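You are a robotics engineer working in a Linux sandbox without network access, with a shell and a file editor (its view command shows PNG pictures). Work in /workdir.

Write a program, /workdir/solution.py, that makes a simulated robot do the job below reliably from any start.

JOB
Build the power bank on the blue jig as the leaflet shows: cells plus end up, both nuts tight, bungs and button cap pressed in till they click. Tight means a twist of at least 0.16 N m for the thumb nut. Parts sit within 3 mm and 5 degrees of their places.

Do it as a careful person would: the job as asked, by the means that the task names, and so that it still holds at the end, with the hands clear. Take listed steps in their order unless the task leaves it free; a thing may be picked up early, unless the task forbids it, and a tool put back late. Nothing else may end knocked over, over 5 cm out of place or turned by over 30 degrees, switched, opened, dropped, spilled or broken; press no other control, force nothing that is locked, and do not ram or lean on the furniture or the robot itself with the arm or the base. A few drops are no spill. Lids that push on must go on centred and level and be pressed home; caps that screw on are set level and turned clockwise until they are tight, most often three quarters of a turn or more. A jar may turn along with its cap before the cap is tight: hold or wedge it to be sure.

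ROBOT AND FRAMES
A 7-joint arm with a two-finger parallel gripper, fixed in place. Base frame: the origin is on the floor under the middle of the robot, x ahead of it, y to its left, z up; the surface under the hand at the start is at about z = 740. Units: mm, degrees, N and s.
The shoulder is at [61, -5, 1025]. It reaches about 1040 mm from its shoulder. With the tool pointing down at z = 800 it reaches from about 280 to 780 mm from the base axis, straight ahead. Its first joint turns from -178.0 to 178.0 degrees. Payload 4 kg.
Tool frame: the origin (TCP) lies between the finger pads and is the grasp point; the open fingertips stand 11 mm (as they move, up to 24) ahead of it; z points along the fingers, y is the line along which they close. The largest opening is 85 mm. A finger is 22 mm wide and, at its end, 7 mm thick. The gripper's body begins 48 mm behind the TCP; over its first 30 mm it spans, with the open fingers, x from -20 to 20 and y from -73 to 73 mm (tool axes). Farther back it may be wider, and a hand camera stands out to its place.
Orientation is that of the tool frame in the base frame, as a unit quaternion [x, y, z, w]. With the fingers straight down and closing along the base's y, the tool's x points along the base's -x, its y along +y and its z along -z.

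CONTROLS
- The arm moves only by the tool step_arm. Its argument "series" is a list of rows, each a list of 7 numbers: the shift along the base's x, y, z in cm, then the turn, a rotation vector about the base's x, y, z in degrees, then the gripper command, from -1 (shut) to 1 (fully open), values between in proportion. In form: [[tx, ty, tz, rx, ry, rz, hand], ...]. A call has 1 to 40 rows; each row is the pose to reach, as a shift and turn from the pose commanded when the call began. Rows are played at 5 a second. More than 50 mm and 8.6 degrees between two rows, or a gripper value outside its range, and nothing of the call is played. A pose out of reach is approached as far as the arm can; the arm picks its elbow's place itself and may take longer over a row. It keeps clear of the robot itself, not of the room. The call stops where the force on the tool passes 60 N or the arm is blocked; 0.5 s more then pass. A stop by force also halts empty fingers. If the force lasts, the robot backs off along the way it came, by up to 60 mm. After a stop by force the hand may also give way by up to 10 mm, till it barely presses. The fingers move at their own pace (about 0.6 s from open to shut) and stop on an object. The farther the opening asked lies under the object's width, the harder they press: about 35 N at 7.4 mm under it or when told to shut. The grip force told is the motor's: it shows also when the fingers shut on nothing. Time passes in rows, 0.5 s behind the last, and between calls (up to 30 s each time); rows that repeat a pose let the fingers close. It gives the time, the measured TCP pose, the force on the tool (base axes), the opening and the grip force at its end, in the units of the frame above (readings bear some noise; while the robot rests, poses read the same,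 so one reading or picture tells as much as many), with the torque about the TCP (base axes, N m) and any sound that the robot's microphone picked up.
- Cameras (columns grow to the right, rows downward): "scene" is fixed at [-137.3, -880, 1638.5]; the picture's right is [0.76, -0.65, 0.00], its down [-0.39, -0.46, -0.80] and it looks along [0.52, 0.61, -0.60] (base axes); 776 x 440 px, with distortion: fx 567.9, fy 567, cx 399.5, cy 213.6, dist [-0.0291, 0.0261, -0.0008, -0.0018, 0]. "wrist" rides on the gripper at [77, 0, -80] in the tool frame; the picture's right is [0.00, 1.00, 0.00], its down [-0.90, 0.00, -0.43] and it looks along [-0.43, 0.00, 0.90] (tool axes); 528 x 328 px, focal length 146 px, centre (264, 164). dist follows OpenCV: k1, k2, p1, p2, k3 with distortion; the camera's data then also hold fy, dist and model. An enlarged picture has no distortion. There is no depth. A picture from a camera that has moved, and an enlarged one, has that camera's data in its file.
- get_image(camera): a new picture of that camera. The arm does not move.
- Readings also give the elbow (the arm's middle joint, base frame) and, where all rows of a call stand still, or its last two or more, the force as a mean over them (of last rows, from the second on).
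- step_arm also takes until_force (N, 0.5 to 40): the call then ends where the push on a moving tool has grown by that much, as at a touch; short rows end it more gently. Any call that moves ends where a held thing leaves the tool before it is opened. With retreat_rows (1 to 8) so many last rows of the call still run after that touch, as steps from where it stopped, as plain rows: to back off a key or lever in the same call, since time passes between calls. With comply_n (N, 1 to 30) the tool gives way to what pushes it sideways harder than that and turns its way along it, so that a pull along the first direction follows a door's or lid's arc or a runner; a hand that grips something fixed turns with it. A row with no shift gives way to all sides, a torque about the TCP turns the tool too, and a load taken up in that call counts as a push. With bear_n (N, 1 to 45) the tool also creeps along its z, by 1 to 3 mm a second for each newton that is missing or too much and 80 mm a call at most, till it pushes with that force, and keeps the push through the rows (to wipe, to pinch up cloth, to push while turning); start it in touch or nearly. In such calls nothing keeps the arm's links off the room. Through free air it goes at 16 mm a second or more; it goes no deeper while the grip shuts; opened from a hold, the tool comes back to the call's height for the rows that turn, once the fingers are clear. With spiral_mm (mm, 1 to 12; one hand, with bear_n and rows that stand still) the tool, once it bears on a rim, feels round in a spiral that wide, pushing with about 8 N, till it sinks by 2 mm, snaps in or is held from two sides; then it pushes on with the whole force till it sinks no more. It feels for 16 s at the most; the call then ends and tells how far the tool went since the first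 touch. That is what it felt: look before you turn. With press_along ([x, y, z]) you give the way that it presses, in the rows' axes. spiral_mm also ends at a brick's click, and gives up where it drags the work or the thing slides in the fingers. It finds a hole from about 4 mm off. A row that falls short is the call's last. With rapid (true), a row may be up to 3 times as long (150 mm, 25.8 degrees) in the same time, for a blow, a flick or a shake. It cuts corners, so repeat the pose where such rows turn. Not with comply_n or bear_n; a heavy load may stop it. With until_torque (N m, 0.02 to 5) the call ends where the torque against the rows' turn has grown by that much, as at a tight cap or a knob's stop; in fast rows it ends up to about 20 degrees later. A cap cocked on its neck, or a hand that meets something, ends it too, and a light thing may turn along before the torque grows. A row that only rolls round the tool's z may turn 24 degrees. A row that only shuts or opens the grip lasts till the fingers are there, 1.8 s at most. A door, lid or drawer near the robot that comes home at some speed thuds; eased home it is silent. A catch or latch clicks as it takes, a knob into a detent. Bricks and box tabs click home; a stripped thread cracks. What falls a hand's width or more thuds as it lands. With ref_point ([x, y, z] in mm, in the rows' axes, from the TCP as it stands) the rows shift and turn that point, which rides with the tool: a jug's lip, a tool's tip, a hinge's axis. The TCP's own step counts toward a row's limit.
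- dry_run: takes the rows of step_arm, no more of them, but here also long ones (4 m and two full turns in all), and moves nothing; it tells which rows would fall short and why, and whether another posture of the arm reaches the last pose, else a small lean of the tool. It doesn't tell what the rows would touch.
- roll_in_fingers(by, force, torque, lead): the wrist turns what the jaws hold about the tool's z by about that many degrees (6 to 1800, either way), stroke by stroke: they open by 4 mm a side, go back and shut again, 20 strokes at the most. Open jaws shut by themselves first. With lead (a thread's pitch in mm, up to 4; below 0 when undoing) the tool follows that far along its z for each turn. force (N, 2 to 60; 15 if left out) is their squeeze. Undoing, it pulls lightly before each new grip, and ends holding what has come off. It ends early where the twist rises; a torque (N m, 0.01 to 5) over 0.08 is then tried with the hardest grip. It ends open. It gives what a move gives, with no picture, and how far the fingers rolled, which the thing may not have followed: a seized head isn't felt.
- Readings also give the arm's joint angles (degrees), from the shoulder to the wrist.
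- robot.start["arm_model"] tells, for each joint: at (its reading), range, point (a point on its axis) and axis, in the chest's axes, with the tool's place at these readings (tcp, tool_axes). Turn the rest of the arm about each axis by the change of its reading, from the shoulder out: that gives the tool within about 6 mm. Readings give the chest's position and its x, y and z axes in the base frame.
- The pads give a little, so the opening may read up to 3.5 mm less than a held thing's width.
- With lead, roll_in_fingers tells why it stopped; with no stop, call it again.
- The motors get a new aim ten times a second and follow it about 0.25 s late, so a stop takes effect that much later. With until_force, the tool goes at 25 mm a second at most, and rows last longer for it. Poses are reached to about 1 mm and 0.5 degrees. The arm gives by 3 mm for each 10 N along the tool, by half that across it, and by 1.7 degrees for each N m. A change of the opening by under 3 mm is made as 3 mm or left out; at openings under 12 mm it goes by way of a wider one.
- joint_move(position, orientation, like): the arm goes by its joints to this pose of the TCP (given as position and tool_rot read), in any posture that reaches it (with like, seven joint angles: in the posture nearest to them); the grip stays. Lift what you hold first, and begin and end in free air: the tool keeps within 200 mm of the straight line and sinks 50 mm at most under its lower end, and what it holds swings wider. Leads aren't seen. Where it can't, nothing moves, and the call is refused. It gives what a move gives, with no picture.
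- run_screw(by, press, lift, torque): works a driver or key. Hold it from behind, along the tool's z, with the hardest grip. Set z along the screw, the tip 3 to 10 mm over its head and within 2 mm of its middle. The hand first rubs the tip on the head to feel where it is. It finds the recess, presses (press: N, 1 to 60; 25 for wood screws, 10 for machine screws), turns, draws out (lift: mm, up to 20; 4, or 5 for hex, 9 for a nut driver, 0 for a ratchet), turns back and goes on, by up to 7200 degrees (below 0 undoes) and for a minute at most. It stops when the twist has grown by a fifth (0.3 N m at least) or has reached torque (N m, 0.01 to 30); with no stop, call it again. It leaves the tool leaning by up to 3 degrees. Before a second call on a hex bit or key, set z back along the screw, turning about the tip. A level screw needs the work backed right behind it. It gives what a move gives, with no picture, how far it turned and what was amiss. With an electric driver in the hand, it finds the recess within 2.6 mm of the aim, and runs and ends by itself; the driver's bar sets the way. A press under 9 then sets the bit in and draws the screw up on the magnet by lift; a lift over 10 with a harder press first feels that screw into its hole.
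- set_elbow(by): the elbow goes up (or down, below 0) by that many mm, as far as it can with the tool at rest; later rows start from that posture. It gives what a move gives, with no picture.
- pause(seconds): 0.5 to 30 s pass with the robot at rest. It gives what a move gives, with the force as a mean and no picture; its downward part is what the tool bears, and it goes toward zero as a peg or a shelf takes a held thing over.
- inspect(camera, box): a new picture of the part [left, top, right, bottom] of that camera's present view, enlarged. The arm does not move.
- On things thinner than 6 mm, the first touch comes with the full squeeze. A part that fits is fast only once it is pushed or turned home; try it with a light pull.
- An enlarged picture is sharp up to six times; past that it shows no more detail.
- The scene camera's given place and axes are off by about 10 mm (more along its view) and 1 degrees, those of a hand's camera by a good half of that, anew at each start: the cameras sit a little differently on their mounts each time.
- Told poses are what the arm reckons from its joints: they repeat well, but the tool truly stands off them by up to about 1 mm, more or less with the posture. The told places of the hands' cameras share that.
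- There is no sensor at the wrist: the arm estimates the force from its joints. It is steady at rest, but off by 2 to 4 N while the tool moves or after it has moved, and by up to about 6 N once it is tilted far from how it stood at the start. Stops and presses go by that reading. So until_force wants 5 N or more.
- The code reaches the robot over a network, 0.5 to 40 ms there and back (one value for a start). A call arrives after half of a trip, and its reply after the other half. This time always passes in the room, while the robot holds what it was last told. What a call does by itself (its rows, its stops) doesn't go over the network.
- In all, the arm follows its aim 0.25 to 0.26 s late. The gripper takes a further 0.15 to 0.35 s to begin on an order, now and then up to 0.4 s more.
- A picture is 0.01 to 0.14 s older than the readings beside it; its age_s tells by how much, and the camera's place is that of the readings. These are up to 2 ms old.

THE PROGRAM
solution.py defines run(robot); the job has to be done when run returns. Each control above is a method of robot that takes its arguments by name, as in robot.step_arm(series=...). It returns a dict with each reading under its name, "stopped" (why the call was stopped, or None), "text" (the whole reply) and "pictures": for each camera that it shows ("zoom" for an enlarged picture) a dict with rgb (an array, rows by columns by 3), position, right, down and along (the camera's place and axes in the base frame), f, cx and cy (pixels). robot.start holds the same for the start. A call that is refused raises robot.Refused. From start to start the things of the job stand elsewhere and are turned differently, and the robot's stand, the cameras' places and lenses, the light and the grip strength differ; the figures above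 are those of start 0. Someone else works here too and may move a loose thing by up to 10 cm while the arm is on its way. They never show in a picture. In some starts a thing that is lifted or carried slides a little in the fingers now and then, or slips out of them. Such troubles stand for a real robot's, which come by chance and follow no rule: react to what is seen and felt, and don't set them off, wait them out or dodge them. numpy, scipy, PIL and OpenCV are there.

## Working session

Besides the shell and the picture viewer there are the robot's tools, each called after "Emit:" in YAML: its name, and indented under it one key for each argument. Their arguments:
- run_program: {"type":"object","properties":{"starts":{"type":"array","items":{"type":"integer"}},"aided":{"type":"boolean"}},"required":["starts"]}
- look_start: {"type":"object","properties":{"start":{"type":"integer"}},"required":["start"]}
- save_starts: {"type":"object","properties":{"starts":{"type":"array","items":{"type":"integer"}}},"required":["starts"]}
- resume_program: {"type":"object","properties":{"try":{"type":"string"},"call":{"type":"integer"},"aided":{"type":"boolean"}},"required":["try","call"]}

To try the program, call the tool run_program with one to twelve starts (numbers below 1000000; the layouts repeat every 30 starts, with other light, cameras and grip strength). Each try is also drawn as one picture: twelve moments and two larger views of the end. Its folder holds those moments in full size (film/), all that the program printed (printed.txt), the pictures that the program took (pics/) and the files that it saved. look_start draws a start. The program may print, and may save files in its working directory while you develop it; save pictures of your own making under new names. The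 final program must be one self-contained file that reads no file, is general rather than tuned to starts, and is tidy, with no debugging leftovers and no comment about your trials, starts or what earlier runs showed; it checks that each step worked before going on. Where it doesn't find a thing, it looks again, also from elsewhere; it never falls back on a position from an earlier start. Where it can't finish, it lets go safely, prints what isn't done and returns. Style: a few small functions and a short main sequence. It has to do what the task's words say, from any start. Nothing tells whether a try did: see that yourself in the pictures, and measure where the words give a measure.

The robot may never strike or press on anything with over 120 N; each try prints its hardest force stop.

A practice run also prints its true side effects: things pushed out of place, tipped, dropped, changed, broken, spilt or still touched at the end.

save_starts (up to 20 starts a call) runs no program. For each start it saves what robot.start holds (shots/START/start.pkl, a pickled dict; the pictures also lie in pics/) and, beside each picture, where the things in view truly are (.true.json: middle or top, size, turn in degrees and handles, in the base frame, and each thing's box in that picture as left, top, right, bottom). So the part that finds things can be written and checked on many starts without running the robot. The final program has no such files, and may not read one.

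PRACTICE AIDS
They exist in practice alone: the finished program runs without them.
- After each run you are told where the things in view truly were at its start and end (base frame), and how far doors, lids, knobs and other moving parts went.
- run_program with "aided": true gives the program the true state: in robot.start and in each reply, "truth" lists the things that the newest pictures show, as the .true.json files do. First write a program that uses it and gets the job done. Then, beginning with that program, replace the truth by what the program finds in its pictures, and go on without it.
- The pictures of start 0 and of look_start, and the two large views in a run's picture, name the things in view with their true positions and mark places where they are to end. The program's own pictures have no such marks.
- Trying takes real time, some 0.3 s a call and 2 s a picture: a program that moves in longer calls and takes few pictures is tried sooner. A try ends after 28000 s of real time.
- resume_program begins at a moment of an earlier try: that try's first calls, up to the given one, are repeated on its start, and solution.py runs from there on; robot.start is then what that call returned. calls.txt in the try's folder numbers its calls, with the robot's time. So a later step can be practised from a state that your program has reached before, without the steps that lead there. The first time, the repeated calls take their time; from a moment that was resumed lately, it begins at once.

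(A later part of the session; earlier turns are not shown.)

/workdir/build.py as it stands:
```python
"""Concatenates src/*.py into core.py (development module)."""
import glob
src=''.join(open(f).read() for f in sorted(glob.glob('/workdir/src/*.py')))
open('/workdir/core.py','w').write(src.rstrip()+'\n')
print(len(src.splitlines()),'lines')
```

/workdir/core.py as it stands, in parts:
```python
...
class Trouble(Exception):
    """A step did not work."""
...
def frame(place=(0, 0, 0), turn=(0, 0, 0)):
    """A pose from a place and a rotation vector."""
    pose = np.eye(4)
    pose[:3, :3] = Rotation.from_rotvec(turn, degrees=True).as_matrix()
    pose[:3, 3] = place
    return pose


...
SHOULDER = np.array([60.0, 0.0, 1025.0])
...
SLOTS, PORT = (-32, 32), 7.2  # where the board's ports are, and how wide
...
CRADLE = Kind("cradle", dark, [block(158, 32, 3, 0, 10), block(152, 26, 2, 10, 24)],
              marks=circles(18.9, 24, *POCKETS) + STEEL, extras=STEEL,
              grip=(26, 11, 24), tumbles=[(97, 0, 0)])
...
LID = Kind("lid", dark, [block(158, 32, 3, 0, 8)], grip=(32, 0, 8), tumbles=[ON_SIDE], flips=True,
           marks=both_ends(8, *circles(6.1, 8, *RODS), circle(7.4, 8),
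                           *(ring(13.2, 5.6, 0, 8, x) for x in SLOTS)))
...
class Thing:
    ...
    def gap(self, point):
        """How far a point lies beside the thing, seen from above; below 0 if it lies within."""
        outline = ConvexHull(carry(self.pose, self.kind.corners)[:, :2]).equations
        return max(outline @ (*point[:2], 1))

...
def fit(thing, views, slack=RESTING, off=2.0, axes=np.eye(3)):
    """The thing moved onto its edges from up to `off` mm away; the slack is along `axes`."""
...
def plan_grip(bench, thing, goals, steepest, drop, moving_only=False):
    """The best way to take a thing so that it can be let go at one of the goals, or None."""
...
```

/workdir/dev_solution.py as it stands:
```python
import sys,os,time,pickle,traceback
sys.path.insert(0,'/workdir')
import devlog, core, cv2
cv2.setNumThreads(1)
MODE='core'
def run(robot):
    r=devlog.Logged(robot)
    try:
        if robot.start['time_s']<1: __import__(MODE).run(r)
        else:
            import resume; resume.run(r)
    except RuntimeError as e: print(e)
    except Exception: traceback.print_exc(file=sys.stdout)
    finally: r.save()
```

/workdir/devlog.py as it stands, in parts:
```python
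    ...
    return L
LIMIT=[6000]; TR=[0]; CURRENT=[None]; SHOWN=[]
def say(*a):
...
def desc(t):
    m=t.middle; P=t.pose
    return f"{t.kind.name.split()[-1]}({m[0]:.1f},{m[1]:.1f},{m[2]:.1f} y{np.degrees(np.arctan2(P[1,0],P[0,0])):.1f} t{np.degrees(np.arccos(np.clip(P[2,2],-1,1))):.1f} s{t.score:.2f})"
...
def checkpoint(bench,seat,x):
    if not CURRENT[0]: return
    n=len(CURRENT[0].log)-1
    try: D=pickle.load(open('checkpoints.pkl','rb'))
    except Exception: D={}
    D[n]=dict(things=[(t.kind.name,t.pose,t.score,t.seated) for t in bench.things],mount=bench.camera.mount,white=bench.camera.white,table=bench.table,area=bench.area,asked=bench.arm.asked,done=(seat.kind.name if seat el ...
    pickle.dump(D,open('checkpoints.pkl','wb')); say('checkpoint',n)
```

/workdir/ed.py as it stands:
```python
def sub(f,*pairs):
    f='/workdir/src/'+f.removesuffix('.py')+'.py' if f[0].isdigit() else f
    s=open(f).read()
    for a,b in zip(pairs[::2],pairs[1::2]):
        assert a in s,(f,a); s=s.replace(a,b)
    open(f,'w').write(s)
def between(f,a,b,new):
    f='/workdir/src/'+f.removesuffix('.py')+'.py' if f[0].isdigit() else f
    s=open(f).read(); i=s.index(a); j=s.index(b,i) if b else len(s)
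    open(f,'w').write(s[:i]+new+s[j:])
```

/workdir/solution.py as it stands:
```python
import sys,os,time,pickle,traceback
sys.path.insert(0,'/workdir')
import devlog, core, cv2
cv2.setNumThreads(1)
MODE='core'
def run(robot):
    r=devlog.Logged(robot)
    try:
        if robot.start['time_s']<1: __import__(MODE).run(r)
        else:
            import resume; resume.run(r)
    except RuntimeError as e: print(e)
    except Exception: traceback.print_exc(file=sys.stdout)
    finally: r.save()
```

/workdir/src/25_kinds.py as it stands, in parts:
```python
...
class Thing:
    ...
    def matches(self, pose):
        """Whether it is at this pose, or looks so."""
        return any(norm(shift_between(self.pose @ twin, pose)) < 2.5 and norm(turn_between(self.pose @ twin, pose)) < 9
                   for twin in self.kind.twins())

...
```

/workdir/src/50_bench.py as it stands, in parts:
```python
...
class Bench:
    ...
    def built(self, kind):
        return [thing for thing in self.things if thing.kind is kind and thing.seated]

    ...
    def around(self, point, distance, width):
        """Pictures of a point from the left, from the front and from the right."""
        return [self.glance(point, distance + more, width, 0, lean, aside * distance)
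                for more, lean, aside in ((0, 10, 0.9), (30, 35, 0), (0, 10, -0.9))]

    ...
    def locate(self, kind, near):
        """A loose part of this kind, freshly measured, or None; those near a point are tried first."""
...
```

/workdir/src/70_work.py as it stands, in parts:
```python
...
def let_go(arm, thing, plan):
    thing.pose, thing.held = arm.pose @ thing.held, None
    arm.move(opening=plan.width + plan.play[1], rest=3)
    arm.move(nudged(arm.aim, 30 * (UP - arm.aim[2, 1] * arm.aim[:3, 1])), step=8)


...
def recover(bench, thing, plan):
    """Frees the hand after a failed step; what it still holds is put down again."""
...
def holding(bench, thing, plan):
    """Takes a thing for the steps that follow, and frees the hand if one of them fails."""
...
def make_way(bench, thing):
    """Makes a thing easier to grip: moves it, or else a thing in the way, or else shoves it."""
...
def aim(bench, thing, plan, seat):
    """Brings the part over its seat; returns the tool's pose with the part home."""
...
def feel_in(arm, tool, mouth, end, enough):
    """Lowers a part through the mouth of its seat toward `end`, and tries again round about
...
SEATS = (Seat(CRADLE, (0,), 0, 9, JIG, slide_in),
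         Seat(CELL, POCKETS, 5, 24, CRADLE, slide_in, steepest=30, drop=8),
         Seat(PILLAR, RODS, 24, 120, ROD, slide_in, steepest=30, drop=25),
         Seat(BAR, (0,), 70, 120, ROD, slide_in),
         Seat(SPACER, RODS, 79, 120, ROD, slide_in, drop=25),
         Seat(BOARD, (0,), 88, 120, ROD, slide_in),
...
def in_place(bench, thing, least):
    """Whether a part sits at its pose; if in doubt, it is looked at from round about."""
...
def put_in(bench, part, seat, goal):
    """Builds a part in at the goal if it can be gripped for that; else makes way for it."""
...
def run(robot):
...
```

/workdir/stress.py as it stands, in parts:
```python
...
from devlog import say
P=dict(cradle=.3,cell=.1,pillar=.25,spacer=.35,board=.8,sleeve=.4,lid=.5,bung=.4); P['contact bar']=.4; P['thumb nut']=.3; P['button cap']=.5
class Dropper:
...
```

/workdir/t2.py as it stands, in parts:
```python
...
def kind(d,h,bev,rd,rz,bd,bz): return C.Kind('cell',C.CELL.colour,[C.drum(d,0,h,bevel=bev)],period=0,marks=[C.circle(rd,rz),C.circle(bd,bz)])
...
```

```bash
cd /workdir && cat > /tmp/e2.py <<'EOF'
import sys; sys.path.insert(0,'/workdir')
from ed import sub, between
between('70_work', 'def put_in(', 'def run(', '''def put_in(bench, part, seat, goal):
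    """Builds a part in at the goal and returns it. If it can't be gripped for that, makes way for it."""
    if seat.fasten is slide_in and part.matches(goal):
        part.pose, part.seated = goal, True
        return part
    plan = plan_grip(bench, part, [goal], seat.steepest, seat.drop)
    if not plan:
        return make_way(bench, part)
    try:
        with holding(bench, part, plan):
            seat.fasten(bench.arm, part, plan, seat, aim(bench, part, plan, seat))
            let_go(bench.arm, part, plan)
    except Trouble:
        if part.score or part.gap(goal[:3, 3]) > 0 or seat.fasten is not slide_in:
            raise
    part.pose = goal
    part.seated = bool(in_place(bench, part, 0.25 if part.score else 0.42))
    if not part.seated:
        raise Trouble("it is not in its place")
    return part


def try_slot(bench, bung, seat, goal):
    """Lowers a bung lightly toward the goal and puts it aside; returns whether it sank in."""
    plan, sank = plan_grip(bench, bung, [goal], seat.steepest, seat.drop), False
    if not plan:
        return make_way(bench, bung)
    with holding(bench, bung, plan):
        tool = aim(bench, bung, plan, seat)
        with suppress(Trouble):
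            sank = bool(feel_in(bench.arm, tool, seat.depth, 0, 3) < 3)
    say("sank", sank)  # DBG
    recover(bench, bung, plan)
    return sank


def persist(step, bench, seat, goal):
    """Finds a part for the seat and tries the step with it, again and again until it has a result."""
    part = None
    for _ in range(25):
        try:
            part = bench.locate(seat.kind, part.middle if part else SHOULDER)
            if not part:
                break
            result = step(bench, part, seat, goal)
            if result is not None:
                return result
        except (Trouble, bench.arm.robot.Refused) as trouble:
            print(f"{seat.kind.name}: {trouble}; trying again")
            say("TROUBLE", trouble)  # DBG
    raise Trouble(f"a {seat.kind.name} could not be built in")


def check_lid(bench, lid, seat, base):
    """A lid that has fallen may be upside down without looking so. Then a bung meets no catch
    in its slot, and the lid is taken off and turned over."""
    bungs, goal = SEATS[-1], lid.pose
    while LID in bench.fallen:
        bench.fallen.remove(LID)
        if persist(try_slot, bench, bungs, base @ frame((SLOTS[0], 0, bungs.level))):
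            lid.pose, lid.seated = goal @ LID.flip, False
            lid = persist(put_in, bench, seat, goal)


def build(bench):
    for seat in SEATS:
        for x in seat.places[len(bench.built(seat.kind)):]:
            say("=====", seat.kind.name, x)  # DBG
            base = bench.built(CRADLE)[0].pose if bench.built(CRADLE) else bench.jig.pose @ frame((0, 0, 12))
            thing = persist(put_in, bench, seat, base @ frame((x, 0, seat.level)))
            if seat.kind is CRADLE:
                thing.pose = fit(thing, bench.around(thing.middle, 230, 260), (2, 2, 0.1, 0.01, 0.01, 1)).pose
                say("cradle", desc(thing), inv(bench.jig.pose) @ thing.pose[:, 3])  # DBG
            elif seat.kind is LID:
                check_lid(bench, thing, seat, base)
            checkpoint(bench, seat, x)  # DBG


''')
EOF
python /tmp/e2.py && python build.py && grep -n "return shove\|return set_down\|return let_go" src/70_work.py
cat > resume.txt <<'EOF'
027_start108 706
b.fallen.add(C.LID); C.check_lid(b, b.built(C.LID)[0], C.SEATS[7], b.built(C.CRADLE)[0].pose)
EOF
grep -n "checkpoint\|=====" runs/027_start108/trace.txt | tail -14; head -3 runs/027_start108/calls.txt; sed -n 704,710p runs/027_start108/calls.txt | cut -c1-150
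```

```text
1649 lines
113:            return set_down(bench, thing, plan)
116:        return let_go(arm, thing, plan)
154:                    return set_down(bench, other, plan)
155:    return shove(bench, thing)
265:[638] ===== sleeve 0
276:[657] checkpoint 657
277:[657] ===== lid 0
299:[706] checkpoint 706
300:[706] ===== thumb nut -69
327:[770] checkpoint 770
328:[770] ===== thumb nut 69
372:[895] checkpoint 895
373:[895] ===== button cap 0
388:[922] checkpoint 922
389:[922] ===== bung -32
422:[1002] checkpoint 1002
423:[1002] ===== bung 32
455:[1076] checkpoint 1076
1 4.6 s step_arm
2 7.3 s step_arm
3 7.4 s inspect
704 1463.1 s step_arm
705 1464.6 s step_arm
706 1464.6 s inspect
707 1469.3 s step_arm
708 1470.0 s step_arm
709 1470.0 s inspect
710 1473.2 s step_arm
```

Emit:
resume_program:
  try: "027_start108"
  call: 706

```text
start 108: the program ran to its end; ended at 2521 s after 385 calls; force stops 0; side effects: none; picture: runs/029_start108/film.png
truly, at the start (base frame, mm): cell cradle middle [704.0, -12.0, 800.0], turned -142.0 degrees; round cell middle [477.0, 295.0, 772.0], turned 55.0 degrees; round cell middle [525.0, 173.0, 780.0], turned -40.0 degrees; round cell middle [411.0, -93.0, 772.0], turned 8.0 degrees; round cell middle [816.0, 218.0, 772.0], turned 148.0 degrees; round cell middle [577.0, 122.0, 780.0], turned -68.0 degrees; round cell middle [566.0, 23.0, 772.0], turned -118.0 degrees; brass pillar middle [402.0, 9.0, 763.0], turned -79.0 degrees; nylon spacer middle [416.0, -257.0, 744.0], turned 78.0 degrees; brass pillar middle [709.0, 282.0, 763.0], turned 144.0 degrees; nylon spacer middle [594.0, -517.0, 752.0], turned -56.0 degrees; contact bar middle [473.0, -336.0, 760.0], turned -92.0 degrees; booster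 board middle [538.0, -338.0, 762.0], turned -92.0 degrees; case sleeve middle [696.0, 167.0, 785.0], turned 144.0 degrees; port lid middle [603.0, -340.0, 760.0], turned -92.0 degrees; thumb nut middle [652.0, -143.0, 746.0], turned 11.0 degrees
truly, at the end (base frame, mm): cell cradle middle [546.0, -95.0, 812.0], turned 90.0 degrees; case sleeve middle [546.0, -96.0, 807.0], turned 90.0 degrees; port lid middle [546.0, -96.0, 857.0], turned -90.0 degrees; thumb nut middle [546.0, -164.0, 867.0], turned -19.0 degrees; thumb nut middle [547.0, -26.0, 867.0], turned 74.0 degrees; dust bung middle [546.0, -64.0, 862.0], turned 90.0 degrees; dust bung middle [546.0, -128.0, 862.0], turned -90.0 degrees; button cap middle [546.0, -96.0, 862.0], turned -159.0 degrees; cell stand middle [550.0, 148.0, 751.0], turned -90.0 degrees; leaflet middle [918.0, -23.0, 873.0], turned -89.0 degrees; kit board middle [539.0, -403.0, 749.0], turned -92.0 degrees
real time 1413 cpu 81 MB 257 calls 386 pics 96
```

```bash
cd /workdir && cat runs/029_start108/printed.txt | head; grep -v "held\|vote\|hover" runs/029_start108/trace.txt | cut -c1-170 | awk '!/lower/ || n++<8 || n%8==0' | head -70
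```

```text
real time 1413 cpu 81 MB 257 calls 386 pics 96
[7] measure bung(689.9,-170.4,746.3 y-90.3 t90.3 s0.79) bung(689.8,-170.5,746.4 y-90.8 t91.5 s0.77)
[11] lower [0] end [0.4, -0.13, -0.39] False [-1.8, 1.9, -0.9] [-0.43, -0.28, 0.04] 29.6
[12] grip 18.7 32.5 [-1.8, 1.9, -0.9]
[15] astray [23.5, 45.7, -51.2, 101.7, 43.0, 54.4, 51.9] [55.36, 34.03, 0.0, 102.93, 0.0, 43.04, 89.82] [-0.36, -0.13, -0.22]
[24] lower [1, -6] end [-0.29, 0.26, 0.47] True [0.1, 1.9, 0.7] [-0.45, -0.14, -0.09] 18.7
[34] measure bung(317.1,369.2,746.4 y54.9 t89.8 s0.82) bung(317.1,369.2,746.4 y55.0 t89.3 s0.81)
[36] astray [-5.0, 77.3, -52.6, 85.8, -0.5, 61.5, 116.1] [22.46, 62.52, 0.0, 86.93, -48.09, 78.61, 154.06] [-0.22, -0.27, -0.09]
[43] lower [0] end [0.32, -0.09, -0.07] False [-0.1, 3.8, -1.0] [-0.38, 0.08, 0.3] 29.9
[44] grip 19.2 31.5 [-0.9, 3.4, -1.8]
[52] lower [1, -6] end [0.81, 0.17, -0.16] True [-1.3, 3.8, -1.2] [-0.68, -0.19, 0.17] 19.2
[61] measure bung(421.9,266.9,748.1 y-53.5 t0.6 s0.85) bung(421.8,267.0,748.1 y-53.6 t1.5 s0.83)
[65] lower [0] end [0.19, 0.01, 0.15] False [-0.9, 0.0, -0.8] [-0.12, -0.13, -0.13] 29.9
[66] grip 18.7 31.9 [-0.8, -0.1, -0.9]
[71] guide lid(546.6,-94.6,857.0 y90.1 t0.0 s0.71) [0.44, 0.63, -0.01]
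[73] lower [7, 0] end [-0.1, 0.8, -0.2] False [-0.9, 2.3, -0.7] [-0.44, 0.01, 0.0] 18.7
[73] sank True
[79] lower [1, -6] end [0.27, 0.39, 0.08] True [0.4, 1.3, 0.2] [-0.26, 0.04, -0.13] 18.7
[84] astray [-3.5, 21.3, 54.8, 98.6, -27.5, 63.9, 55.5] [-42.83, 16.19, -0.0, 97.05, -6.16, 58.38, 34.59] [-0.66, 0.1, -0.01]
[93] measure lid(546.8,-94.5,857.3 y89.9 t179.8 s0.68) lid(546.8,-94.5,857.3 y89.9 t179.7 s0.67)
[98] lower [0] end [-0.14, -0.03, -0.26] False [-0.6, 1.8, -0.5] [-0.3, -0.18, 0.05] 42.9
[99] grip 32.0 33.4 [-0.9, 2.1, -0.5]
[102] astray [65.2, 30.1, -20.9, 127.7, 97.0, 64.9, -151.3] [81.21, 28.02, 0.0, 128.42, -84.27, -54.48, 27.35] [0.43, -0.03, 0.09]
[115] astray [-28.7, 61.4, -91.4, 110.5, 67.4, 72.9, -29.2] [18.25, 22.63, 0.0, 112.14, -9.16, 37.24, 40.62] [-0.14, -0.04, -0.77]
[125] measure lid(355.8,373.5,744.5 y12.2 t0.2 s0.74) lid(355.8,373.5,744.5 y12.2 t0.3 s0.74)
[130] grip 32.0 33.0 [-1.5, 0.2, -1.5]
[136] guide rod(545.9,-164.1,862.0 y0.0 t0.0 s0.56) [-0.41, 0.15, 0.0]
[141] confirm lid(546.0,-94.5,856.8 y90.1 t0.0 s0.66) [-0.2, 0.73, -0.15]
[141] ===== thumb nut -69
[148] measure nut(652.3,-142.2,746.2 y-3.2 t0.7 s0.63) nut(652.3,-142.2,746.2 y-3.8 t1.8 s0.64)
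[153] grip 22.9 33.7 [-0.2, 1.0, 0.4]
[158] guide rod(546.6,-163.8,862.0 y0.0 t0.0 s0.59) [0.24, 0.41, -0.0]
[163] roll [-1.53, 0.09, 3.31] [-0.06, -0.29, 2.48] [11.7, 44.6, 55.0, 87.6, -38.9, 68.3, -165.0]  | fingers rolled: 920.0 | strokes: 6
[166] roll [-2.03, -0.01, 1.51] [-0.56, -0.39, 0.68] [10.9, 44.6, 54.0, 87.3, -38.7, 68.6, -165.3]  | fingers rolled: 900.0 | strokes: 6
[169] roll [-2.13, -0.01, 0.91] [-0.66, -0.39, 0.08] [4.0, 39.9, 38.4, 86.9, -26.1, 62.7, -109.6]  | fingers rolled: 322.0 | strokes: 4 | stopped: the twist at the wrist 
[172] roll [-1.73, 0.69, 1.21] [-0.26, 0.31, 0.38] [4.4, 39.9, 39.3, 87.4, -27.3, 62.5, -112.8]  | fingers rolled: 2.0 | strokes: 2 | stopped: the twist at the wrist rose
[175] confirm nut(547.0,-163.4,867.0 y90.1 t0.0 s0.62) [0.66, 0.8, 0.09]
[175] checkpoint 175
[175] ===== thumb nut 69
[182] measure nut(632.3,-459.6,754.2 y-3.9 t1.6 s0.68) nut(632.3,-459.6,754.2 y-3.9 t2.1 s0.67)
[194] measure nut(651.7,-445.3,750.4 y-32.2 t89.9 s0.24) nut(651.2,-448.1,751.1 y136.0 t101.9 s0.30)
[200] around False nut(642.6,-456.9,754.0 y1.5 t0.1 s0.65)
[206] measure nut(642.3,-457.2,754.2 y-2.2 t1.4 s0.68) nut(642.3,-457.2,754.2 y-2.1 t2.1 s0.67)
[207] astray [-77.9, 70.0, -48.5, 80.7, -2.7, 11.7, 67.8] [-53.8, 58.54, -0.0, 81.84, -86.52, 38.04, 123.56] [0.06, -0.43, -0.27]
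[215] grip 22.9 32.2 [0.6, -0.9, 1.2]
[218] astray [-10.7, 46.7, -32.8, 129.2, -93.2, 26.0, 170.8] [13.04, 40.61, 0.0, 129.91, 85.81, -48.64, -12.38] [-0.16, 0.05, 0.03]
[226] lower [1, -6] end [0.55, -0.38, 0.24] True [-0.5, 0.9, 1.0] [-0.27, -0.06, -0.23] 22.9
[230] astray [63.0, 41.2, 68.8, 115.3, -52.5, 56.6, 78.7] [18.51, 25.65, 0.0, 113.86, -3.89, 36.1, 30.34] [-0.01, -0.76, -0.05]
[239] measure nut(374.0,321.8,746.2 y91.1 t0.2 s0.66) nut(374.0,321.9,746.2 y91.0 t0.4 s0.67)
[244] grip 22.1 33.9 [-1.3, 0.7, -0.6]
[249] guide rod(546.1,-25.4,862.0 y0.0 t0.0 s0.55) [0.05, 0.79, -0.0]
[256] roll [-1.44, -0.46, 4.17] [-0.97, -0.24, 2.78] [29.8, 42.1, 56.6, 93.5, -38.7, 65.9, -173.5]  | fingers rolled: 930.0 | strokes: 6
[259] roll [-2.04, 0.34, 3.37] [-1.57, 0.56, 1.98] [30.5, 42.3, 56.9, 93.5, -38.3, 65.7, -174.6]  | fingers rolled: 900.0 | strokes: 6
[262] roll [-0.74, -0.56, 2.27] [-0.27, -0.34, 0.88] [22.2, 37.7, 40.9, 92.2, -26.6, 61.1, -121.0]  | fingers rolled: 322.0 | strokes: 4 | stopped: the twist at the wrist
[265] roll [-0.94, -0.16, 1.67] [-0.47, 0.06, 0.28] [22.7, 37.5, 41.6, 93.0, -27.4, 60.3, -123.2]  | fingers rolled: 2.0 | strokes: 2 | stopped: the twist at the wrist ro
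[268] confirm nut(545.6,-25.8,867.2 y89.9 t0.0 s0.60) [-0.47, 0.42, 0.21]
[268] checkpoint 268
[268] ===== button cap 0
[275] measure cap(695.6,-110.2,748.2 y11.1 t0.0 s0.61) cap(695.7,-110.2,748.2 y5.4 t3.0 s0.57)
[280] grip 13.5 31.7 [0.3, 3.4, -0.7]
[285] guide lid(546.0,-95.3,857.0 y90.1 t0.0 s0.74) [-0.2, -0.06, 0.0]
[292] confirm cap(545.9,-95.4,862.7 y90.1 t0.0 s0.72) [-0.3, -0.14, 0.05]
[292] checkpoint 292
[292] ===== bung -32
[298] measure bung(421.4,266.2,748.3 y-38.5 t0.4 s0.84) bung(421.4,266.1,748.3 y-38.6 t1.4 s0.82)
[303] grip 12.0 29.7 [1.2, 1.0, 0.2]
[308] guide lid(545.4,-95.3,857.0 y90.1 t0.0 s0.40) [-0.76, -0.11, 0.0]
[315] confirm bung(545.1,-127.6,862.2 y90.2 t0.0 s0.84) [-1.17, -0.32, 0.22]
[315] checkpoint 315
[315] ===== bung 32
[321] measure bung(805.6,-300.6,746.3 y149.5 t90.2 s0.80) bung(805.6,-300.6,746.3 y149.4 t90.4 s0.80)
```

```bash
cd /workdir && cp -r src old/src_029 && sed -i "s/lid=.5,bung=.4/lid=.9,bung=.35/; s/board=.8,/board=.5,/" stress.py && sed -i "s/^MODE='core'/MODE='stress'/" dev_solution.py && cp dev_solution.py solution.py && sed -i 's/LIMIT=\[6000\]/LIMIT=[5200]/' devlog.py && grep -n "^P=" stress.py
```

```text
4:P=dict(cradle=.3,cell=.1,pillar=.25,spacer=.35,board=.5,sleeve=.4,lid=.9,bung=.35); P['contact bar']=.4; P['thumb nut']=.3; P['button cap']=.5
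```

Emit:
run_program:
  starts: [128,129,130,131,132,133,134,135,136,137,138,139]

```text
start 128: the program ran to its end; ended at 1459 s after 593 calls; force stops 0; side effects: none; picture: runs/030_start128/film.png
truly, at the start (base frame, mm): cell cradle middle [666.0, 458.0, 800.0], turned -73.0 degrees; round cell middle [383.0, 439.0, 772.0], turned 170.0 degrees; round cell middle [316.0, 422.0, 772.0], turned -49.0 degrees; round cell middle [511.0, 430.0, 780.0], turned 10.0 degrees; round cell middle [430.0, 597.0, 772.0], turned 63.0 degrees; round cell middle [596.0, 479.0, 772.0], turned -21.0 degrees; round cell middle [682.0, 304.0, 772.0], turned -5.0 degrees; brass pillar middle [385.0, 177.0, 763.0], turned 163.0 degrees; nylon spacer middle [345.0, 1.0, 744.0], turned -173.0 degrees; brass pillar middle [439.0, 476.0, 763.0], turned 38.0 degrees; nylon spacer middle [392.0, -201.0, 744.0], turned -18.0 degrees; contact bar middle [523.0, -20.0, 760.0], turned -90.0 degrees; booster board middle [588.0, -20.0, 762.0], turned -90.0 degrees; case sleeve middle [802.0, 568.0, 785.0], turned 39.0 degrees; port lid middle [653.0, -20.0, 760.0], turned -90.0 degrees; thumb nut middle [625.0, 255.0, 746.0], turned -158.0 degrees
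truly, at the end (base frame, mm): cell cradle middle [546.0, 204.0, 812.0], turned -90.0 degrees; case sleeve middle [546.0, 204.0, 807.0], turned 90.0 degrees; port lid middle [546.0, 204.0, 857.0], turned 90.0 degrees; thumb nut middle [546.0, 135.0, 867.0], turned 158.0 degrees; thumb nut middle [546.0, 273.0, 867.0], turned -60.0 degrees; dust bung middle [416.0, 5.0, 746.0], turned 2.0 degrees; dust bung middle [515.0, -233.0, 754.0], turned 115.0 degrees; button cap middle [916.0, -28.0, 748.0], turned -143.0 degrees; leaflet middle [848.0, 203.0, 873.0], turned -86.0 degrees; kit board middle [591.0, -85.0, 749.0], turned -90.0 degrees; cell stand middle [536.0, 455.0, 751.0], turned -90.0 degrees
cradle: stopped in row 4: the held thing left the tool; trying again
spacer: injected: the held thing left the tool; trying again
button cap: the button cap has moved; trying again
button cap: there is no way to get at the button cap; trying again
button cap: there is no way to get at the button cap; trying again
button cap: there is no way to get at the button cap; trying again
button cap: there is no way to get at the button cap; trying again
button cap: there is no way to get at the button cap; trying again
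dev trouble limit
real time 2686 cpu 209 MB 381 calls 594 pics 188

start 129: the program ran to its end; ended at 2566 s after 1240 calls; force stops 0; side effects: none; picture: runs/030_start129/film.png
truly, at the start (base frame, mm): cell cradle middle [703.0, 99.0, 800.0], turned 106.0 degrees; round cell middle [458.0, 486.0, 772.0], turned 124.0 degrees; round cell middle [335.0, 371.0, 772.0], turned -143.0 degrees; round cell middle [452.0, 343.0, 772.0], turned 3.0 degrees; round cell middle [638.0, 508.0, 772.0], turned 166.0 degrees; round cell middle [572.0, 389.0, 780.0], turned 115.0 degrees; round cell middle [734.0, 249.0, 772.0], turned 26.0 degrees; brass pillar middle [434.0, 104.0, 763.0], turned 37.0 degrees; nylon spacer middle [434.0, -253.0, 744.0], turned -29.0 degrees; brass pillar middle [441.0, 193.0, 763.0], turned 73.0 degrees; nylon spacer middle [335.0, -92.0, 744.0], turned 77.0 degrees; contact bar middle [523.0, -120.0, 760.0], turned -90.0 degrees; booster board middle [588.0, -120.0, 762.0], turned -90.0 degrees; case sleeve middle [813.0, 409.0, 785.0], turned -160.0 degrees; port lid middle [653.0, -120.0, 760.0], turned -90.0 degrees; thumb nut middle [785.0, -255.0, 746.0], turned -144.0 degrees
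truly, at the end (base frame, mm): cell cradle middle [546.0, 105.0, 812.0], turned -90.0 degrees; case sleeve middle [547.0, 106.0, 807.0], turned -90.0 degrees; port lid middle [547.0, 105.0, 857.0], turned -90.0 degrees; thumb nut middle [546.0, 174.0, 867.0], turned 152.0 degrees; thumb nut middle [546.0, 36.0, 867.0], turned -122.0 degrees; dust bung middle [546.0, 138.0, 862.0], turned 90.0 degrees; dust bung middle [547.0, 73.0, 862.0], turned -90.0 degrees; button cap middle [547.0, 105.0, 862.0], turned -44.0 degrees; cell stand middle [549.0, 362.0, 751.0], turned -85.0 degrees; leaflet middle [910.0, 42.0, 873.0], turned -88.0 degrees; kit board middle [591.0, -185.0, 749.0], turned -90.0 degrees
cradle: it is not in its place; trying again
cell: it is not in its place; trying again
pillar: injected: the held thing left the tool; trying again
contact bar: injected: the held thing left the tool; trying again
spacer: the spacer has moved; trying again
board: injected: the held thing left the tool; trying again
sleeve: stopped in row 3: the held thing left the tool; trying again
sleeve: injected: the held thing left the tool; trying again
lid: injected: the held thing left the tool; trying again
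bung: injected: the held thing left the tool; trying again
button cap: injected: the held thing left the tool; trying again
Done.
real time 3947 cpu 299 MB 369 calls 1241 pics 359

start 130: the program ran to its end; ended at 2293 s after 1042 calls; force stops 0; side effects: none; picture: runs/030_start130/film.png
truly, at the start (base frame, mm): cell cradle middle [653.0, 296.0, 800.0], turned -95.0 degrees; round cell middle [292.0, 490.0, 772.0], turned 111.0 degrees; round cell middle [372.0, 338.0, 772.0], turned -78.0 degrees; round cell middle [511.0, 380.0, 780.0], turned 10.0 degrees; round cell middle [659.0, 578.0, 772.0], turned -11.0 degrees; round cell middle [561.0, 430.0, 780.0], turned 110.0 degrees; round cell middle [716.0, 314.0, 772.0], turned 90.0 degrees; brass pillar middle [348.0, 229.0, 763.0], turned 47.0 degrees; nylon spacer middle [765.0, -47.0, 744.0], turned 166.0 degrees; brass pillar middle [453.0, 413.0, 763.0], turned 108.0 degrees; nylon spacer middle [396.0, 130.0, 744.0], turned 178.0 degrees; contact bar middle [523.0, -70.0, 760.0], turned -90.0 degrees; booster board middle [588.0, -70.0, 762.0], turned -90.0 degrees; case sleeve middle [755.0, 527.0, 785.0], turned 57.0 degrees; port lid middle [653.0, -70.0, 760.0], turned -90.0 degrees; thumb nut middle [830.0, -121.0, 746.0], turned 137.0 degrees
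truly, at the end (base frame, mm): cell cradle middle [546.0, 155.0, 812.0], turned -90.0 degrees; case sleeve middle [546.0, 155.0, 807.0], turned 90.0 degrees; port lid middle [545.0, 155.0, 857.0], turned 90.0 degrees; thumb nut middle [545.0, 224.0, 867.0], turned 77.0 degrees; thumb nut middle [546.0, 86.0, 867.0], turned 117.0 degrees; dust bung middle [546.0, 124.0, 862.0], turned 90.0 degrees; dust bung middle [545.0, 188.0, 862.0], turned 90.0 degrees; button cap middle [545.0, 155.0, 862.0], turned -170.0 degrees; cell stand middle [536.0, 405.0, 751.0], turned -90.0 degrees; leaflet middle [890.0, 195.0, 873.0], turned -92.0 degrees; kit board middle [591.0, -135.0, 749.0], turned -90.0 degrees
spacer: injected: the held thing left the tool; trying again
lid: injected: the held thing left the tool; trying again
bung: stopped in row 10: the held thing left the tool; trying again
bung: injected: the held thing left the tool; trying again
bung: stopped in row 15: the held thing left the tool; trying again
Done.
real time 3857 cpu 332 MB 372 calls 1043 pics 297

start 131: the program ran to its end; ended at 2178 s after 978 calls; force stops 0; side effects: none; picture: runs/030_start131/film.png
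truly, at the start (base frame, mm): cell cradle middle [344.0, 346.0, 800.0], turned 60.0 degrees; round cell middle [630.0, 493.0, 772.0], turned -82.0 degrees; round cell middle [511.0, 480.0, 780.0], turned -40.0 degrees; round cell middle [457.0, 250.0, 772.0], turned 25.0 degrees; round cell middle [535.0, 625.0, 772.0], turned -152.0 degrees; round cell middle [561.0, 480.0, 780.0], turned 110.0 degrees; round cell middle [688.0, 225.0, 772.0], turned -61.0 degrees; brass pillar middle [418.0, 184.0, 763.0], turned -162.0 degrees; nylon spacer middle [730.0, -80.0, 744.0], turned 79.0 degrees; brass pillar middle [461.0, 328.0, 763.0], turned 115.0 degrees; nylon spacer middle [742.0, -282.0, 744.0], turned 30.0 degrees; contact bar middle [523.0, -20.0, 760.0], turned -90.0 degrees; booster board middle [588.0, -20.0, 762.0], turned -90.0 degrees; case sleeve middle [695.0, 533.0, 785.0], turned 98.0 degrees; port lid middle [653.0, -20.0, 760.0], turned -90.0 degrees; thumb nut middle [775.0, -51.0, 746.0], turned -77.0 degrees
truly, at the end (base frame, mm): cell cradle middle [547.0, 205.0, 812.0], turned 90.0 degrees; case sleeve middle [546.0, 206.0, 807.0], turned 90.0 degrees; port lid middle [547.0, 205.0, 857.0], turned 90.0 degrees; thumb nut middle [547.0, 274.0, 867.0], turned -137.0 degrees; thumb nut middle [547.0, 136.0, 867.0], turned -58.0 degrees; dust bung middle [547.0, 174.0, 862.0], turned -90.0 degrees; dust bung middle [547.0, 237.0, 862.0], turned 90.0 degrees; button cap middle [547.0, 205.0, 862.0], turned -9.0 degrees; cell stand middle [536.0, 455.0, 751.0], turned -90.0 degrees; leaflet middle [872.0, 200.0, 873.0], turned -86.0 degrees; kit board middle [591.0, -85.0, 749.0], turned -90.0 degrees
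cell: injected: the held thing left the tool; trying again
spacer: injected: the held thing left the tool; trying again
board: injected: the held thing left the tool; trying again
sleeve: injected: the held thing left the tool; trying again
thumb nut: the thumb nut has moved; trying again
bung: injected: the held thing left the tool; trying again
Done.
real time 3529 cpu 259 MB 371 calls 979 pics 281

start 132: the program ran to its end; ended at 2078 s after 974 calls; force stops 0; side effects: none; picture: runs/030_start132/film.png
truly, at the start (base frame, mm): cell cradle middle [458.0, 552.0, 800.0], turned 149.0 degrees; round cell middle [428.0, 432.0, 772.0], turned 48.0 degrees; round cell middle [524.0, 381.0, 780.0], turned -42.0 degrees; round cell middle [469.0, 201.0, 772.0], turned -146.0 degrees; round cell middle [803.0, 427.0, 772.0], turned -83.0 degrees; round cell middle [574.0, 380.0, 780.0], turned 108.0 degrees; round cell middle [728.0, 261.0, 772.0], turned -93.0 degrees; brass pillar middle [603.0, 103.0, 763.0], turned 7.0 degrees; nylon spacer middle [785.0, -305.0, 744.0], turned -127.0 degrees; brass pillar middle [646.0, 463.0, 763.0], turned 155.0 degrees; nylon spacer middle [344.0, -122.0, 744.0], turned -127.0 degrees; contact bar middle [523.0, -120.0, 760.0], turned -90.0 degrees; booster board middle [588.0, -120.0, 762.0], turned -90.0 degrees; case sleeve middle [683.0, 139.0, 785.0], turned 123.0 degrees; port lid middle [653.0, -120.0, 760.0], turned -90.0 degrees; thumb nut middle [415.0, 85.0, 746.0], turned -52.0 degrees
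truly, at the end (base frame, mm): cell cradle middle [546.0, 105.0, 812.0], turned -90.0 degrees; case sleeve middle [546.0, 105.0, 807.0], turned 90.0 degrees; port lid middle [547.0, 105.0, 857.0], turned -90.0 degrees; thumb nut middle [546.0, 36.0, 867.0], turned -87.0 degrees; thumb nut middle [546.0, 174.0, 867.0], turned -130.0 degrees; dust bung middle [547.0, 73.0, 862.0], turned 90.0 degrees; dust bung middle [546.0, 137.0, 862.0], turned -90.0 degrees; button cap middle [547.0, 105.0, 862.0], turned 29.0 degrees; cell stand middle [548.0, 356.0, 751.0], turned -92.0 degrees; leaflet middle [896.0, 164.0, 873.0], turned -92.0 degrees; kit board middle [591.0, -185.0, 749.0], turned -90.0 degrees
cradle: injected: the held thing left the tool; trying again
cell: injected: the held thing left the tool; trying again
spacer: it is not in its place; trying again
board: injected: the held thing left the tool; trying again
sleeve: injected: the held thing left the tool; trying again
lid: injected: the held thing left the tool; trying again
bung: injected: the held thing left the tool; trying again
Done.
real time 3428 cpu 237 MB 372 calls 975 pics 270

start 133: the program ran to its end; ended at 2729 s after 1296 calls; force stops 0; side effects: none; picture: runs/030_start133/film.png
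truly, at the start (base frame, mm): cell cradle middle [728.0, 218.0, 800.0], turned 56.0 degrees; round cell middle [451.0, 521.0, 772.0], turned 62.0 degrees; round cell middle [383.0, 304.0, 772.0], turned 116.0 degrees; round cell middle [380.0, 254.0, 772.0], turned 123.0 degrees; round cell middle [668.0, 596.0, 772.0], turned -16.0 degrees; round cell middle [561.0, 430.0, 780.0], turned 110.0 degrees; round cell middle [638.0, 295.0, 772.0], turned 11.0 degrees; brass pillar middle [485.0, 73.0, 763.0], turned 10.0 degrees; nylon spacer middle [444.0, -231.0, 744.0], turned -176.0 degrees; brass pillar middle [646.0, 439.0, 763.0], turned 53.0 degrees; nylon spacer middle [407.0, 31.0, 744.0], turned 138.0 degrees; contact bar middle [558.0, -75.0, 760.0], turned -92.0 degrees; booster board middle [623.0, -78.0, 762.0], turned -92.0 degrees; case sleeve middle [788.0, 509.0, 785.0], turned -151.0 degrees; port lid middle [688.0, -81.0, 760.0], turned -92.0 degrees; thumb nut middle [786.0, -118.0, 746.0], turned -179.0 degrees
truly, at the end (base frame, mm): cell cradle middle [546.0, 154.0, 812.0], turned -90.0 degrees; case sleeve middle [546.0, 154.0, 807.0], turned 90.0 degrees; port lid middle [546.0, 154.0, 857.0], turned -90.0 degrees; thumb nut middle [546.0, 223.0, 867.0], turned -101.0 degrees; thumb nut middle [546.0, 85.0, 867.0], turned -14.0 degrees; dust bung middle [546.0, 187.0, 862.0], turned -90.0 degrees; dust bung middle [546.0, 122.0, 862.0], turned -90.0 degrees; button cap middle [546.0, 154.0, 862.0], turned 95.0 degrees; cell stand middle [536.0, 405.0, 751.0], turned -90.0 degrees; leaflet middle [905.0, 150.0, 873.0], turned -90.0 degrees; kit board middle [623.0, -143.0, 749.0], turned -92.0 degrees
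cell: injected: the held thing left the tool; trying again
cell: injected: the held thing left the tool; trying again
pillar: injected: the held thing left the tool; trying again
spacer: injected: the held thing left the tool; trying again
spacer: injected: the held thing left the tool; trying again
sleeve: injected: the held thing left the tool; trying again
lid: stopped in row 4: the held thing left the tool; trying again
bung: injected: the held thing left the tool; trying again
thumb nut: injected: the held thing left the tool; trying again
thumb nut: it found no thread, so it is upside down; trying again
bung: injected: the held thing left the tool; trying again
Done.
real time 4207 cpu 355 MB 398 calls 1297 pics 349

start 134: the program ran to its end; ended at 2227 s after 1034 calls; force stops 0; side effects: none; picture: runs/030_start134/film.png
truly, at the start (base frame, mm): cell cradle middle [712.0, 104.0, 800.0], turned -81.0 degrees; round cell middle [498.0, 515.0, 772.0], turned 84.0 degrees; round cell middle [413.0, 399.0, 772.0], turned 60.0 degrees; round cell middle [511.0, 330.0, 780.0], turned 10.0 degrees; round cell middle [632.0, 486.0, 772.0], turned -88.0 degrees; round cell middle [742.0, 259.0, 772.0], turned 77.0 degrees; round cell middle [672.0, 324.0, 772.0], turned -27.0 degrees; brass pillar middle [654.0, 372.0, 763.0], turned 52.0 degrees; brass pillar middle [455.0, 211.0, 763.0], turned -23.0 degrees; nylon spacer middle [418.0, -19.0, 744.0], turned 173.0 degrees; contact bar middle [532.0, -114.0, 760.0], turned -85.0 degrees; booster board middle [597.0, -108.0, 762.0], turned -85.0 degrees; case sleeve middle [754.0, 409.0, 785.0], turned -68.0 degrees; port lid middle [661.0, -103.0, 760.0], turned -85.0 degrees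; thumb nut middle [721.0, -390.0, 746.0], turned 148.0 degrees; thumb nut middle [688.0, -315.0, 754.0], turned 12.0 degrees
truly, at the end (base frame, mm): cell cradle middle [546.0, 105.0, 812.0], turned -90.0 degrees; case sleeve middle [546.0, 105.0, 807.0], turned 90.0 degrees; port lid middle [546.0, 106.0, 857.0], turned 90.0 degrees; thumb nut middle [545.0, 174.0, 867.0], turned 94.0 degrees; thumb nut middle [546.0, 36.0, 867.0], turned 0.0 degrees; dust bung middle [546.0, 138.0, 862.0], turned -90.0 degrees; dust bung middle [547.0, 73.0, 862.0], turned -90.0 degrees; button cap middle [546.0, 106.0, 862.0], turned -85.0 degrees; cell stand middle [536.0, 355.0, 751.0], turned -90.0 degrees; leaflet middle [900.0, 49.0, 873.0], turned -93.0 degrees; kit board middle [606.0, -172.0, 749.0], turned -85.0 degrees
cradle: it is not in its place; trying again
cell: injected: the held thing left the tool; trying again
spacer: the spacer has moved; trying again
spacer: injected: the held thing left the tool; trying again
board: injected: the held thing left the tool; trying again
lid: injected: the held thing left the tool; trying again
bung: injected: the held thing left the tool; trying again
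bung: injected: the held thing left the tool; trying again
Done.
real time 3672 cpu 277 MB 373 calls 1035 pics 292

start 135: the program ran to its end; ended at 2210 s after 1006 calls; force stops 0; side effects: none; picture: runs/030_start135/film.png
truly, at the start (base frame, mm): cell cradle middle [645.0, 287.0, 800.0], turned 99.0 degrees; round cell middle [548.0, 585.0, 772.0], turned 7.0 degrees; round cell middle [385.0, 348.0, 772.0], turned -135.0 degrees; round cell middle [393.0, 296.0, 772.0], turned -51.0 degrees; round cell middle [721.0, 559.0, 772.0], turned -66.0 degrees; round cell middle [570.0, 422.0, 780.0], turned 109.0 degrees; round cell middle [697.0, 112.0, 772.0], turned -179.0 degrees; brass pillar middle [750.0, 270.0, 763.0], turned -66.0 degrees; nylon spacer middle [344.0, 118.0, 744.0], turned 125.0 degrees; brass pillar middle [378.0, 441.0, 763.0], turned -144.0 degrees; nylon spacer middle [709.0, 53.0, 744.0], turned -31.0 degrees; contact bar middle [523.0, -70.0, 760.0], turned -90.0 degrees; booster board middle [588.0, -70.0, 762.0], turned -90.0 degrees; case sleeve middle [753.0, 481.0, 785.0], turned -166.0 degrees; port lid middle [653.0, -70.0, 760.0], turned -90.0 degrees; thumb nut middle [374.0, -213.0, 746.0], turned -162.0 degrees
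truly, at the end (base frame, mm): cell cradle middle [546.0, 155.0, 812.0], turned 90.0 degrees; case sleeve middle [546.0, 155.0, 807.0], turned -90.0 degrees; port lid middle [547.0, 154.0, 857.0], turned 90.0 degrees; thumb nut middle [546.0, 86.0, 867.0], turned -116.0 degrees; thumb nut middle [546.0, 224.0, 867.0], turned -15.0 degrees; dust bung middle [547.0, 123.0, 862.0], turned -90.0 degrees; dust bung middle [547.0, 187.0, 862.0], turned -90.0 degrees; button cap middle [547.0, 154.0, 862.0], turned -74.0 degrees; cell stand middle [545.0, 397.0, 751.0], turned -91.0 degrees; leaflet middle [921.0, 201.0, 873.0], turned -89.0 degrees; kit board middle [591.0, -135.0, 749.0], turned -90.0 degrees
cradle: injected: the held thing left the tool; trying again
pillar: injected: the held thing left the tool; trying again
pillar: injected: the held thing left the tool; trying again
board: injected: the held thing left the tool; trying again
lid: injected: the held thing left the tool; trying again
thumb nut: injected: the held thing left the tool; trying again
thumb nut: injected: the held thing left the tool; trying again
Done.
real time 3782 cpu 336 MB 371 calls 1007 pics 281

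start 136: the program ran to its end; ended at 2714 s after 1292 calls; force stops 0; side effects: none; picture: runs/030_start136/film.png
truly, at the start (base frame, mm): cell cradle middle [637.0, 93.0, 800.0], turned 106.0 degrees; round cell middle [381.0, 498.0, 772.0], turned 53.0 degrees; round cell middle [366.0, 386.0, 772.0], turned 140.0 degrees; round cell middle [471.0, 282.0, 772.0], turned 8.0 degrees; round cell middle [509.0, 473.0, 772.0], turned -133.0 degrees; round cell middle [601.0, 363.0, 780.0], turned 116.0 degrees; round cell middle [738.0, 130.0, 772.0], turned 56.0 degrees; brass pillar middle [420.0, 389.0, 763.0], turned 69.0 degrees; nylon spacer middle [624.0, -262.0, 752.0], turned -20.0 degrees; brass pillar middle [556.0, 507.0, 763.0], turned 164.0 degrees; nylon spacer middle [287.0, 6.0, 744.0], turned -22.0 degrees; contact bar middle [523.0, -120.0, 760.0], turned -90.0 degrees; booster board middle [588.0, -120.0, 762.0], turned -90.0 degrees; case sleeve middle [719.0, 401.0, 785.0], turned -84.0 degrees; port lid middle [653.0, -120.0, 760.0], turned -90.0 degrees; thumb nut middle [415.0, -260.0, 746.0], turned -80.0 degrees
truly, at the end (base frame, mm): cell cradle middle [546.0, 105.0, 812.0], turned 90.0 degrees; case sleeve middle [547.0, 105.0, 807.0], turned -90.0 degrees; port lid middle [547.0, 105.0, 857.0], turned -90.0 degrees; thumb nut middle [547.0, 36.0, 867.0], turned -72.0 degrees; thumb nut middle [547.0, 174.0, 867.0], turned 61.0 degrees; dust bung middle [547.0, 137.0, 862.0], turned 90.0 degrees; dust bung middle [547.0, 73.0, 862.0], turned 90.0 degrees; button cap middle [547.0, 105.0, 862.0], turned 151.0 degrees; cell stand middle [579.0, 335.0, 751.0], turned -84.0 degrees; leaflet middle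 [887.0, 50.0, 873.0], turned -95.0 degrees; kit board middle [591.0, -185.0, 749.0], turned -90.0 degrees
cell: injected: the held thing left the tool; trying again
cell: injected: the held thing left the tool; trying again
cell: injected: the held thing left the tool; trying again
contact bar: injected: the held thing left the tool; trying again
spacer: injected: the held thing left the tool; trying again
board: it is not in its place; trying again
board: stopped in row 1: the held thing left the tool; trying again
sleeve: injected: the held thing left the tool; trying again
lid: injected: the held thing left the tool; trying again
lid: stopped in row 13: the held thing left the tool; trying again
button cap: stopped in row 4: the held thing left the tool; trying again
button cap: injected: the held thing left the tool; trying again
Done.
real time 4181 cpu 353 MB 374 calls 1293 pics 360

start 137: the program ran to its end; ended at 2913 s after 1373 calls; force stops 0; side effects: none; picture: runs/030_start137/film.png
truly, at the start (base frame, mm): cell cradle middle [646.0, 48.0, 800.0], turned 103.0 degrees; round cell middle [378.0, 219.0, 772.0], turned -86.0 degrees; round cell middle [437.0, 279.0, 772.0], turned -106.0 degrees; round cell middle [423.0, 66.0, 772.0], turned 134.0 degrees; round cell middle [468.0, 392.0, 772.0], turned -102.0 degrees; round cell middle [561.0, 280.0, 780.0], turned 110.0 degrees; round cell middle [758.0, 57.0, 772.0], turned -150.0 degrees; brass pillar middle [689.0, -68.0, 763.0], turned 83.0 degrees; nylon spacer middle [421.0, -126.0, 744.0], turned -165.0 degrees; brass pillar middle [635.0, 262.0, 763.0], turned 146.0 degrees; nylon spacer middle [403.0, -96.0, 744.0], turned 164.0 degrees; contact bar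 middle [523.0, -220.0, 760.0], turned -90.0 degrees; booster board middle [588.0, -220.0, 762.0], turned -90.0 degrees; case sleeve middle [781.0, 386.0, 785.0], turned -129.0 degrees; port lid middle [653.0, -220.0, 760.0], turned -90.0 degrees; thumb nut middle [725.0, -206.0, 746.0], turned -57.0 degrees
truly, at the end (base frame, mm): cell cradle middle [546.0, 5.0, 812.0], turned -90.0 degrees; case sleeve middle [546.0, 5.0, 807.0], turned -90.0 degrees; port lid middle [546.0, 5.0, 857.0], turned -90.0 degrees; thumb nut middle [546.0, -64.0, 867.0], turned -74.0 degrees; thumb nut middle [546.0, 74.0, 867.0], turned -60.0 degrees; dust bung middle [546.0, -27.0, 862.0], turned -90.0 degrees; dust bung middle [546.0, 37.0, 862.0], turned 90.0 degrees; button cap middle [546.0, 5.0, 862.0], turned 75.0 degrees; cell stand middle [535.0, 260.0, 751.0], turned -89.0 degrees; leaflet middle [916.0, -32.0, 873.0], turned -90.0 degrees; kit board middle [591.0, -285.0, 749.0], turned -90.0 degrees
sleeve: injected: the held thing left the tool; trying again
sleeve: stopped in row 5: the held thing left the tool; trying again
lid: injected: the held thing left the tool; trying again
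bung: injected: the held thing left the tool; trying again
thumb nut: injected: the held thing left the tool; trying again
thumb nut: it found no thread, so it is upside down; trying again
thumb nut: stopped in row 4: the held thing left the tool; trying again
thumb nut: stopped in row 13: the held thing left the tool; trying again
button cap: injected: the held thing left the tool; trying again
button cap: stopped in row 11: the held thing left the tool; trying again
bung: stopped in row 19: the held thing left the tool; trying again
Done.
real time 4335 cpu 436 MB 395 calls 1374 pics 391

start 138: the program ran to its end; ended at 3424 s after 1578 calls; force stops 0; side effects: pb bung0 is still touched; picture: runs/030_start138/film.png
truly, at the start (base frame, mm): cell cradle middle [704.0, -12.0, 800.0], turned -142.0 degrees; round cell middle [477.0, 295.0, 772.0], turned 55.0 degrees; round cell middle [526.0, 173.0, 780.0], turned -40.0 degrees; round cell middle [411.0, -93.0, 772.0], turned 8.0 degrees; round cell middle [816.0, 218.0, 772.0], turned 148.0 degrees; round cell middle [577.0, 122.0, 780.0], turned -68.0 degrees; round cell middle [566.0, 23.0, 772.0], turned -118.0 degrees; brass pillar middle [402.0, 8.0, 763.0], turned -79.0 degrees; nylon spacer middle [416.0, -257.0, 744.0], turned 78.0 degrees; brass pillar middle [709.0, 282.0, 763.0], turned 144.0 degrees; nylon spacer middle [594.0, -517.0, 752.0], turned -56.0 degrees; contact bar middle [473.0, -336.0, 760.0], turned -92.0 degrees; booster board middle [538.0, -338.0, 762.0], turned -92.0 degrees; case sleeve middle [696.0, 167.0, 785.0], turned 144.0 degrees; port lid middle [603.0, -340.0, 760.0], turned -92.0 degrees; thumb nut middle [652.0, -143.0, 746.0], turned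 11.0 degrees
truly, at the end (base frame, mm): cell cradle middle [546.0, -95.0, 812.0], turned 90.0 degrees; case sleeve middle [547.0, -94.0, 807.0], turned 90.0 degrees; port lid middle [546.0, -95.0, 857.0], turned -90.0 degrees; thumb nut middle [547.0, -164.0, 867.0], turned -12.0 degrees; thumb nut middle [547.0, -26.0, 867.0], turned 60.0 degrees; dust bung middle [546.0, -127.0, 862.0], turned -90.0 degrees; button cap middle [546.0, -95.0, 862.0], turned -94.0 degrees; cell stand middle [551.0, 148.0, 751.0], turned -90.0 degrees; leaflet middle [914.0, -23.0, 873.0], turned -88.0 degrees
cell: injected: the held thing left the tool; trying again
cell: it is not in its place; trying again
spacer: injected: the held thing left the tool; trying again
board: injected: the held thing left the tool; trying again
sleeve: injected: the held thing left the tool; trying again
thumb nut: the thumb nut has moved; trying again
thumb nut: injected: the held thing left the tool; trying again
thumb nut: it found no thread, so it is upside down; trying again
button cap: injected: the held thing left the tool; trying again
bung: injected: the held thing left the tool; trying again
bung: the bung has moved; trying again
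Not done: a bung could not be built in
real time 4875 cpu 716 MB 449 calls 1579 pics 554

start 139: the program ran to its end; ended at 1904 s after 877 calls; force stops 0; side effects: none; picture: runs/030_start139/film.png
truly, at the start (base frame, mm): cell cradle middle [751.0, 135.0, 800.0], turned -172.0 degrees; round cell middle [407.0, 400.0, 772.0], turned -38.0 degrees; round cell middle [477.0, 216.0, 772.0], turned -108.0 degrees; round cell middle [495.0, 62.0, 772.0], turned 120.0 degrees; round cell middle [527.0, 474.0, 772.0], turned -172.0 degrees; round cell middle [628.0, 339.0, 780.0], turned 107.0 degrees; round cell middle [685.0, -22.0, 772.0], turned 26.0 degrees; brass pillar middle [691.0, 68.0, 763.0], turned 98.0 degrees; nylon spacer middle [787.0, -339.0, 744.0], turned -14.0 degrees; brass pillar middle [539.0, 39.0, 763.0], turned 83.0 degrees; nylon spacer middle [487.0, -106.0, 744.0], turned 82.0 degrees; contact bar middle [573.0, -170.0, 760.0], turned -90.0 degrees; booster board middle [638.0, -170.0, 762.0], turned -90.0 degrees; case sleeve middle [846.0, 378.0, 785.0], turned -179.0 degrees; port lid middle [703.0, -170.0, 760.0], turned -90.0 degrees; thumb nut middle [371.0, -207.0, 746.0], turned -163.0 degrees
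truly, at the end (base frame, mm): cell cradle middle [596.0, 55.0, 812.0], turned -90.0 degrees; case sleeve middle [596.0, 54.0, 807.0], turned -90.0 degrees; port lid middle [595.0, 54.0, 857.0], turned 90.0 degrees; thumb nut middle [596.0, -14.0, 867.0], turned -164.0 degrees; thumb nut middle [595.0, 124.0, 867.0], turned 73.0 degrees; dust bung middle [595.0, 23.0, 862.0], turned -90.0 degrees; dust bung middle [595.0, 87.0, 862.0], turned -90.0 degrees; button cap middle [595.0, 54.0, 862.0], turned 7.0 degrees; cell stand middle [602.0, 316.0, 751.0], turned -93.0 degrees; leaflet middle [953.0, 7.0, 873.0], turned -90.0 degrees; kit board middle [641.0, -235.0, 749.0], turned -90.0 degrees
cell: injected: the held thing left the tool; trying again
spacer: injected: the held thing left the tool; trying again
board: injected: the held thing left the tool; trying again
lid: injected: the held thing left the tool; trying again
button cap: injected: the held thing left the tool; trying again
Done.
real time 3272 cpu 200 MB 371 calls 878 pics 240
```

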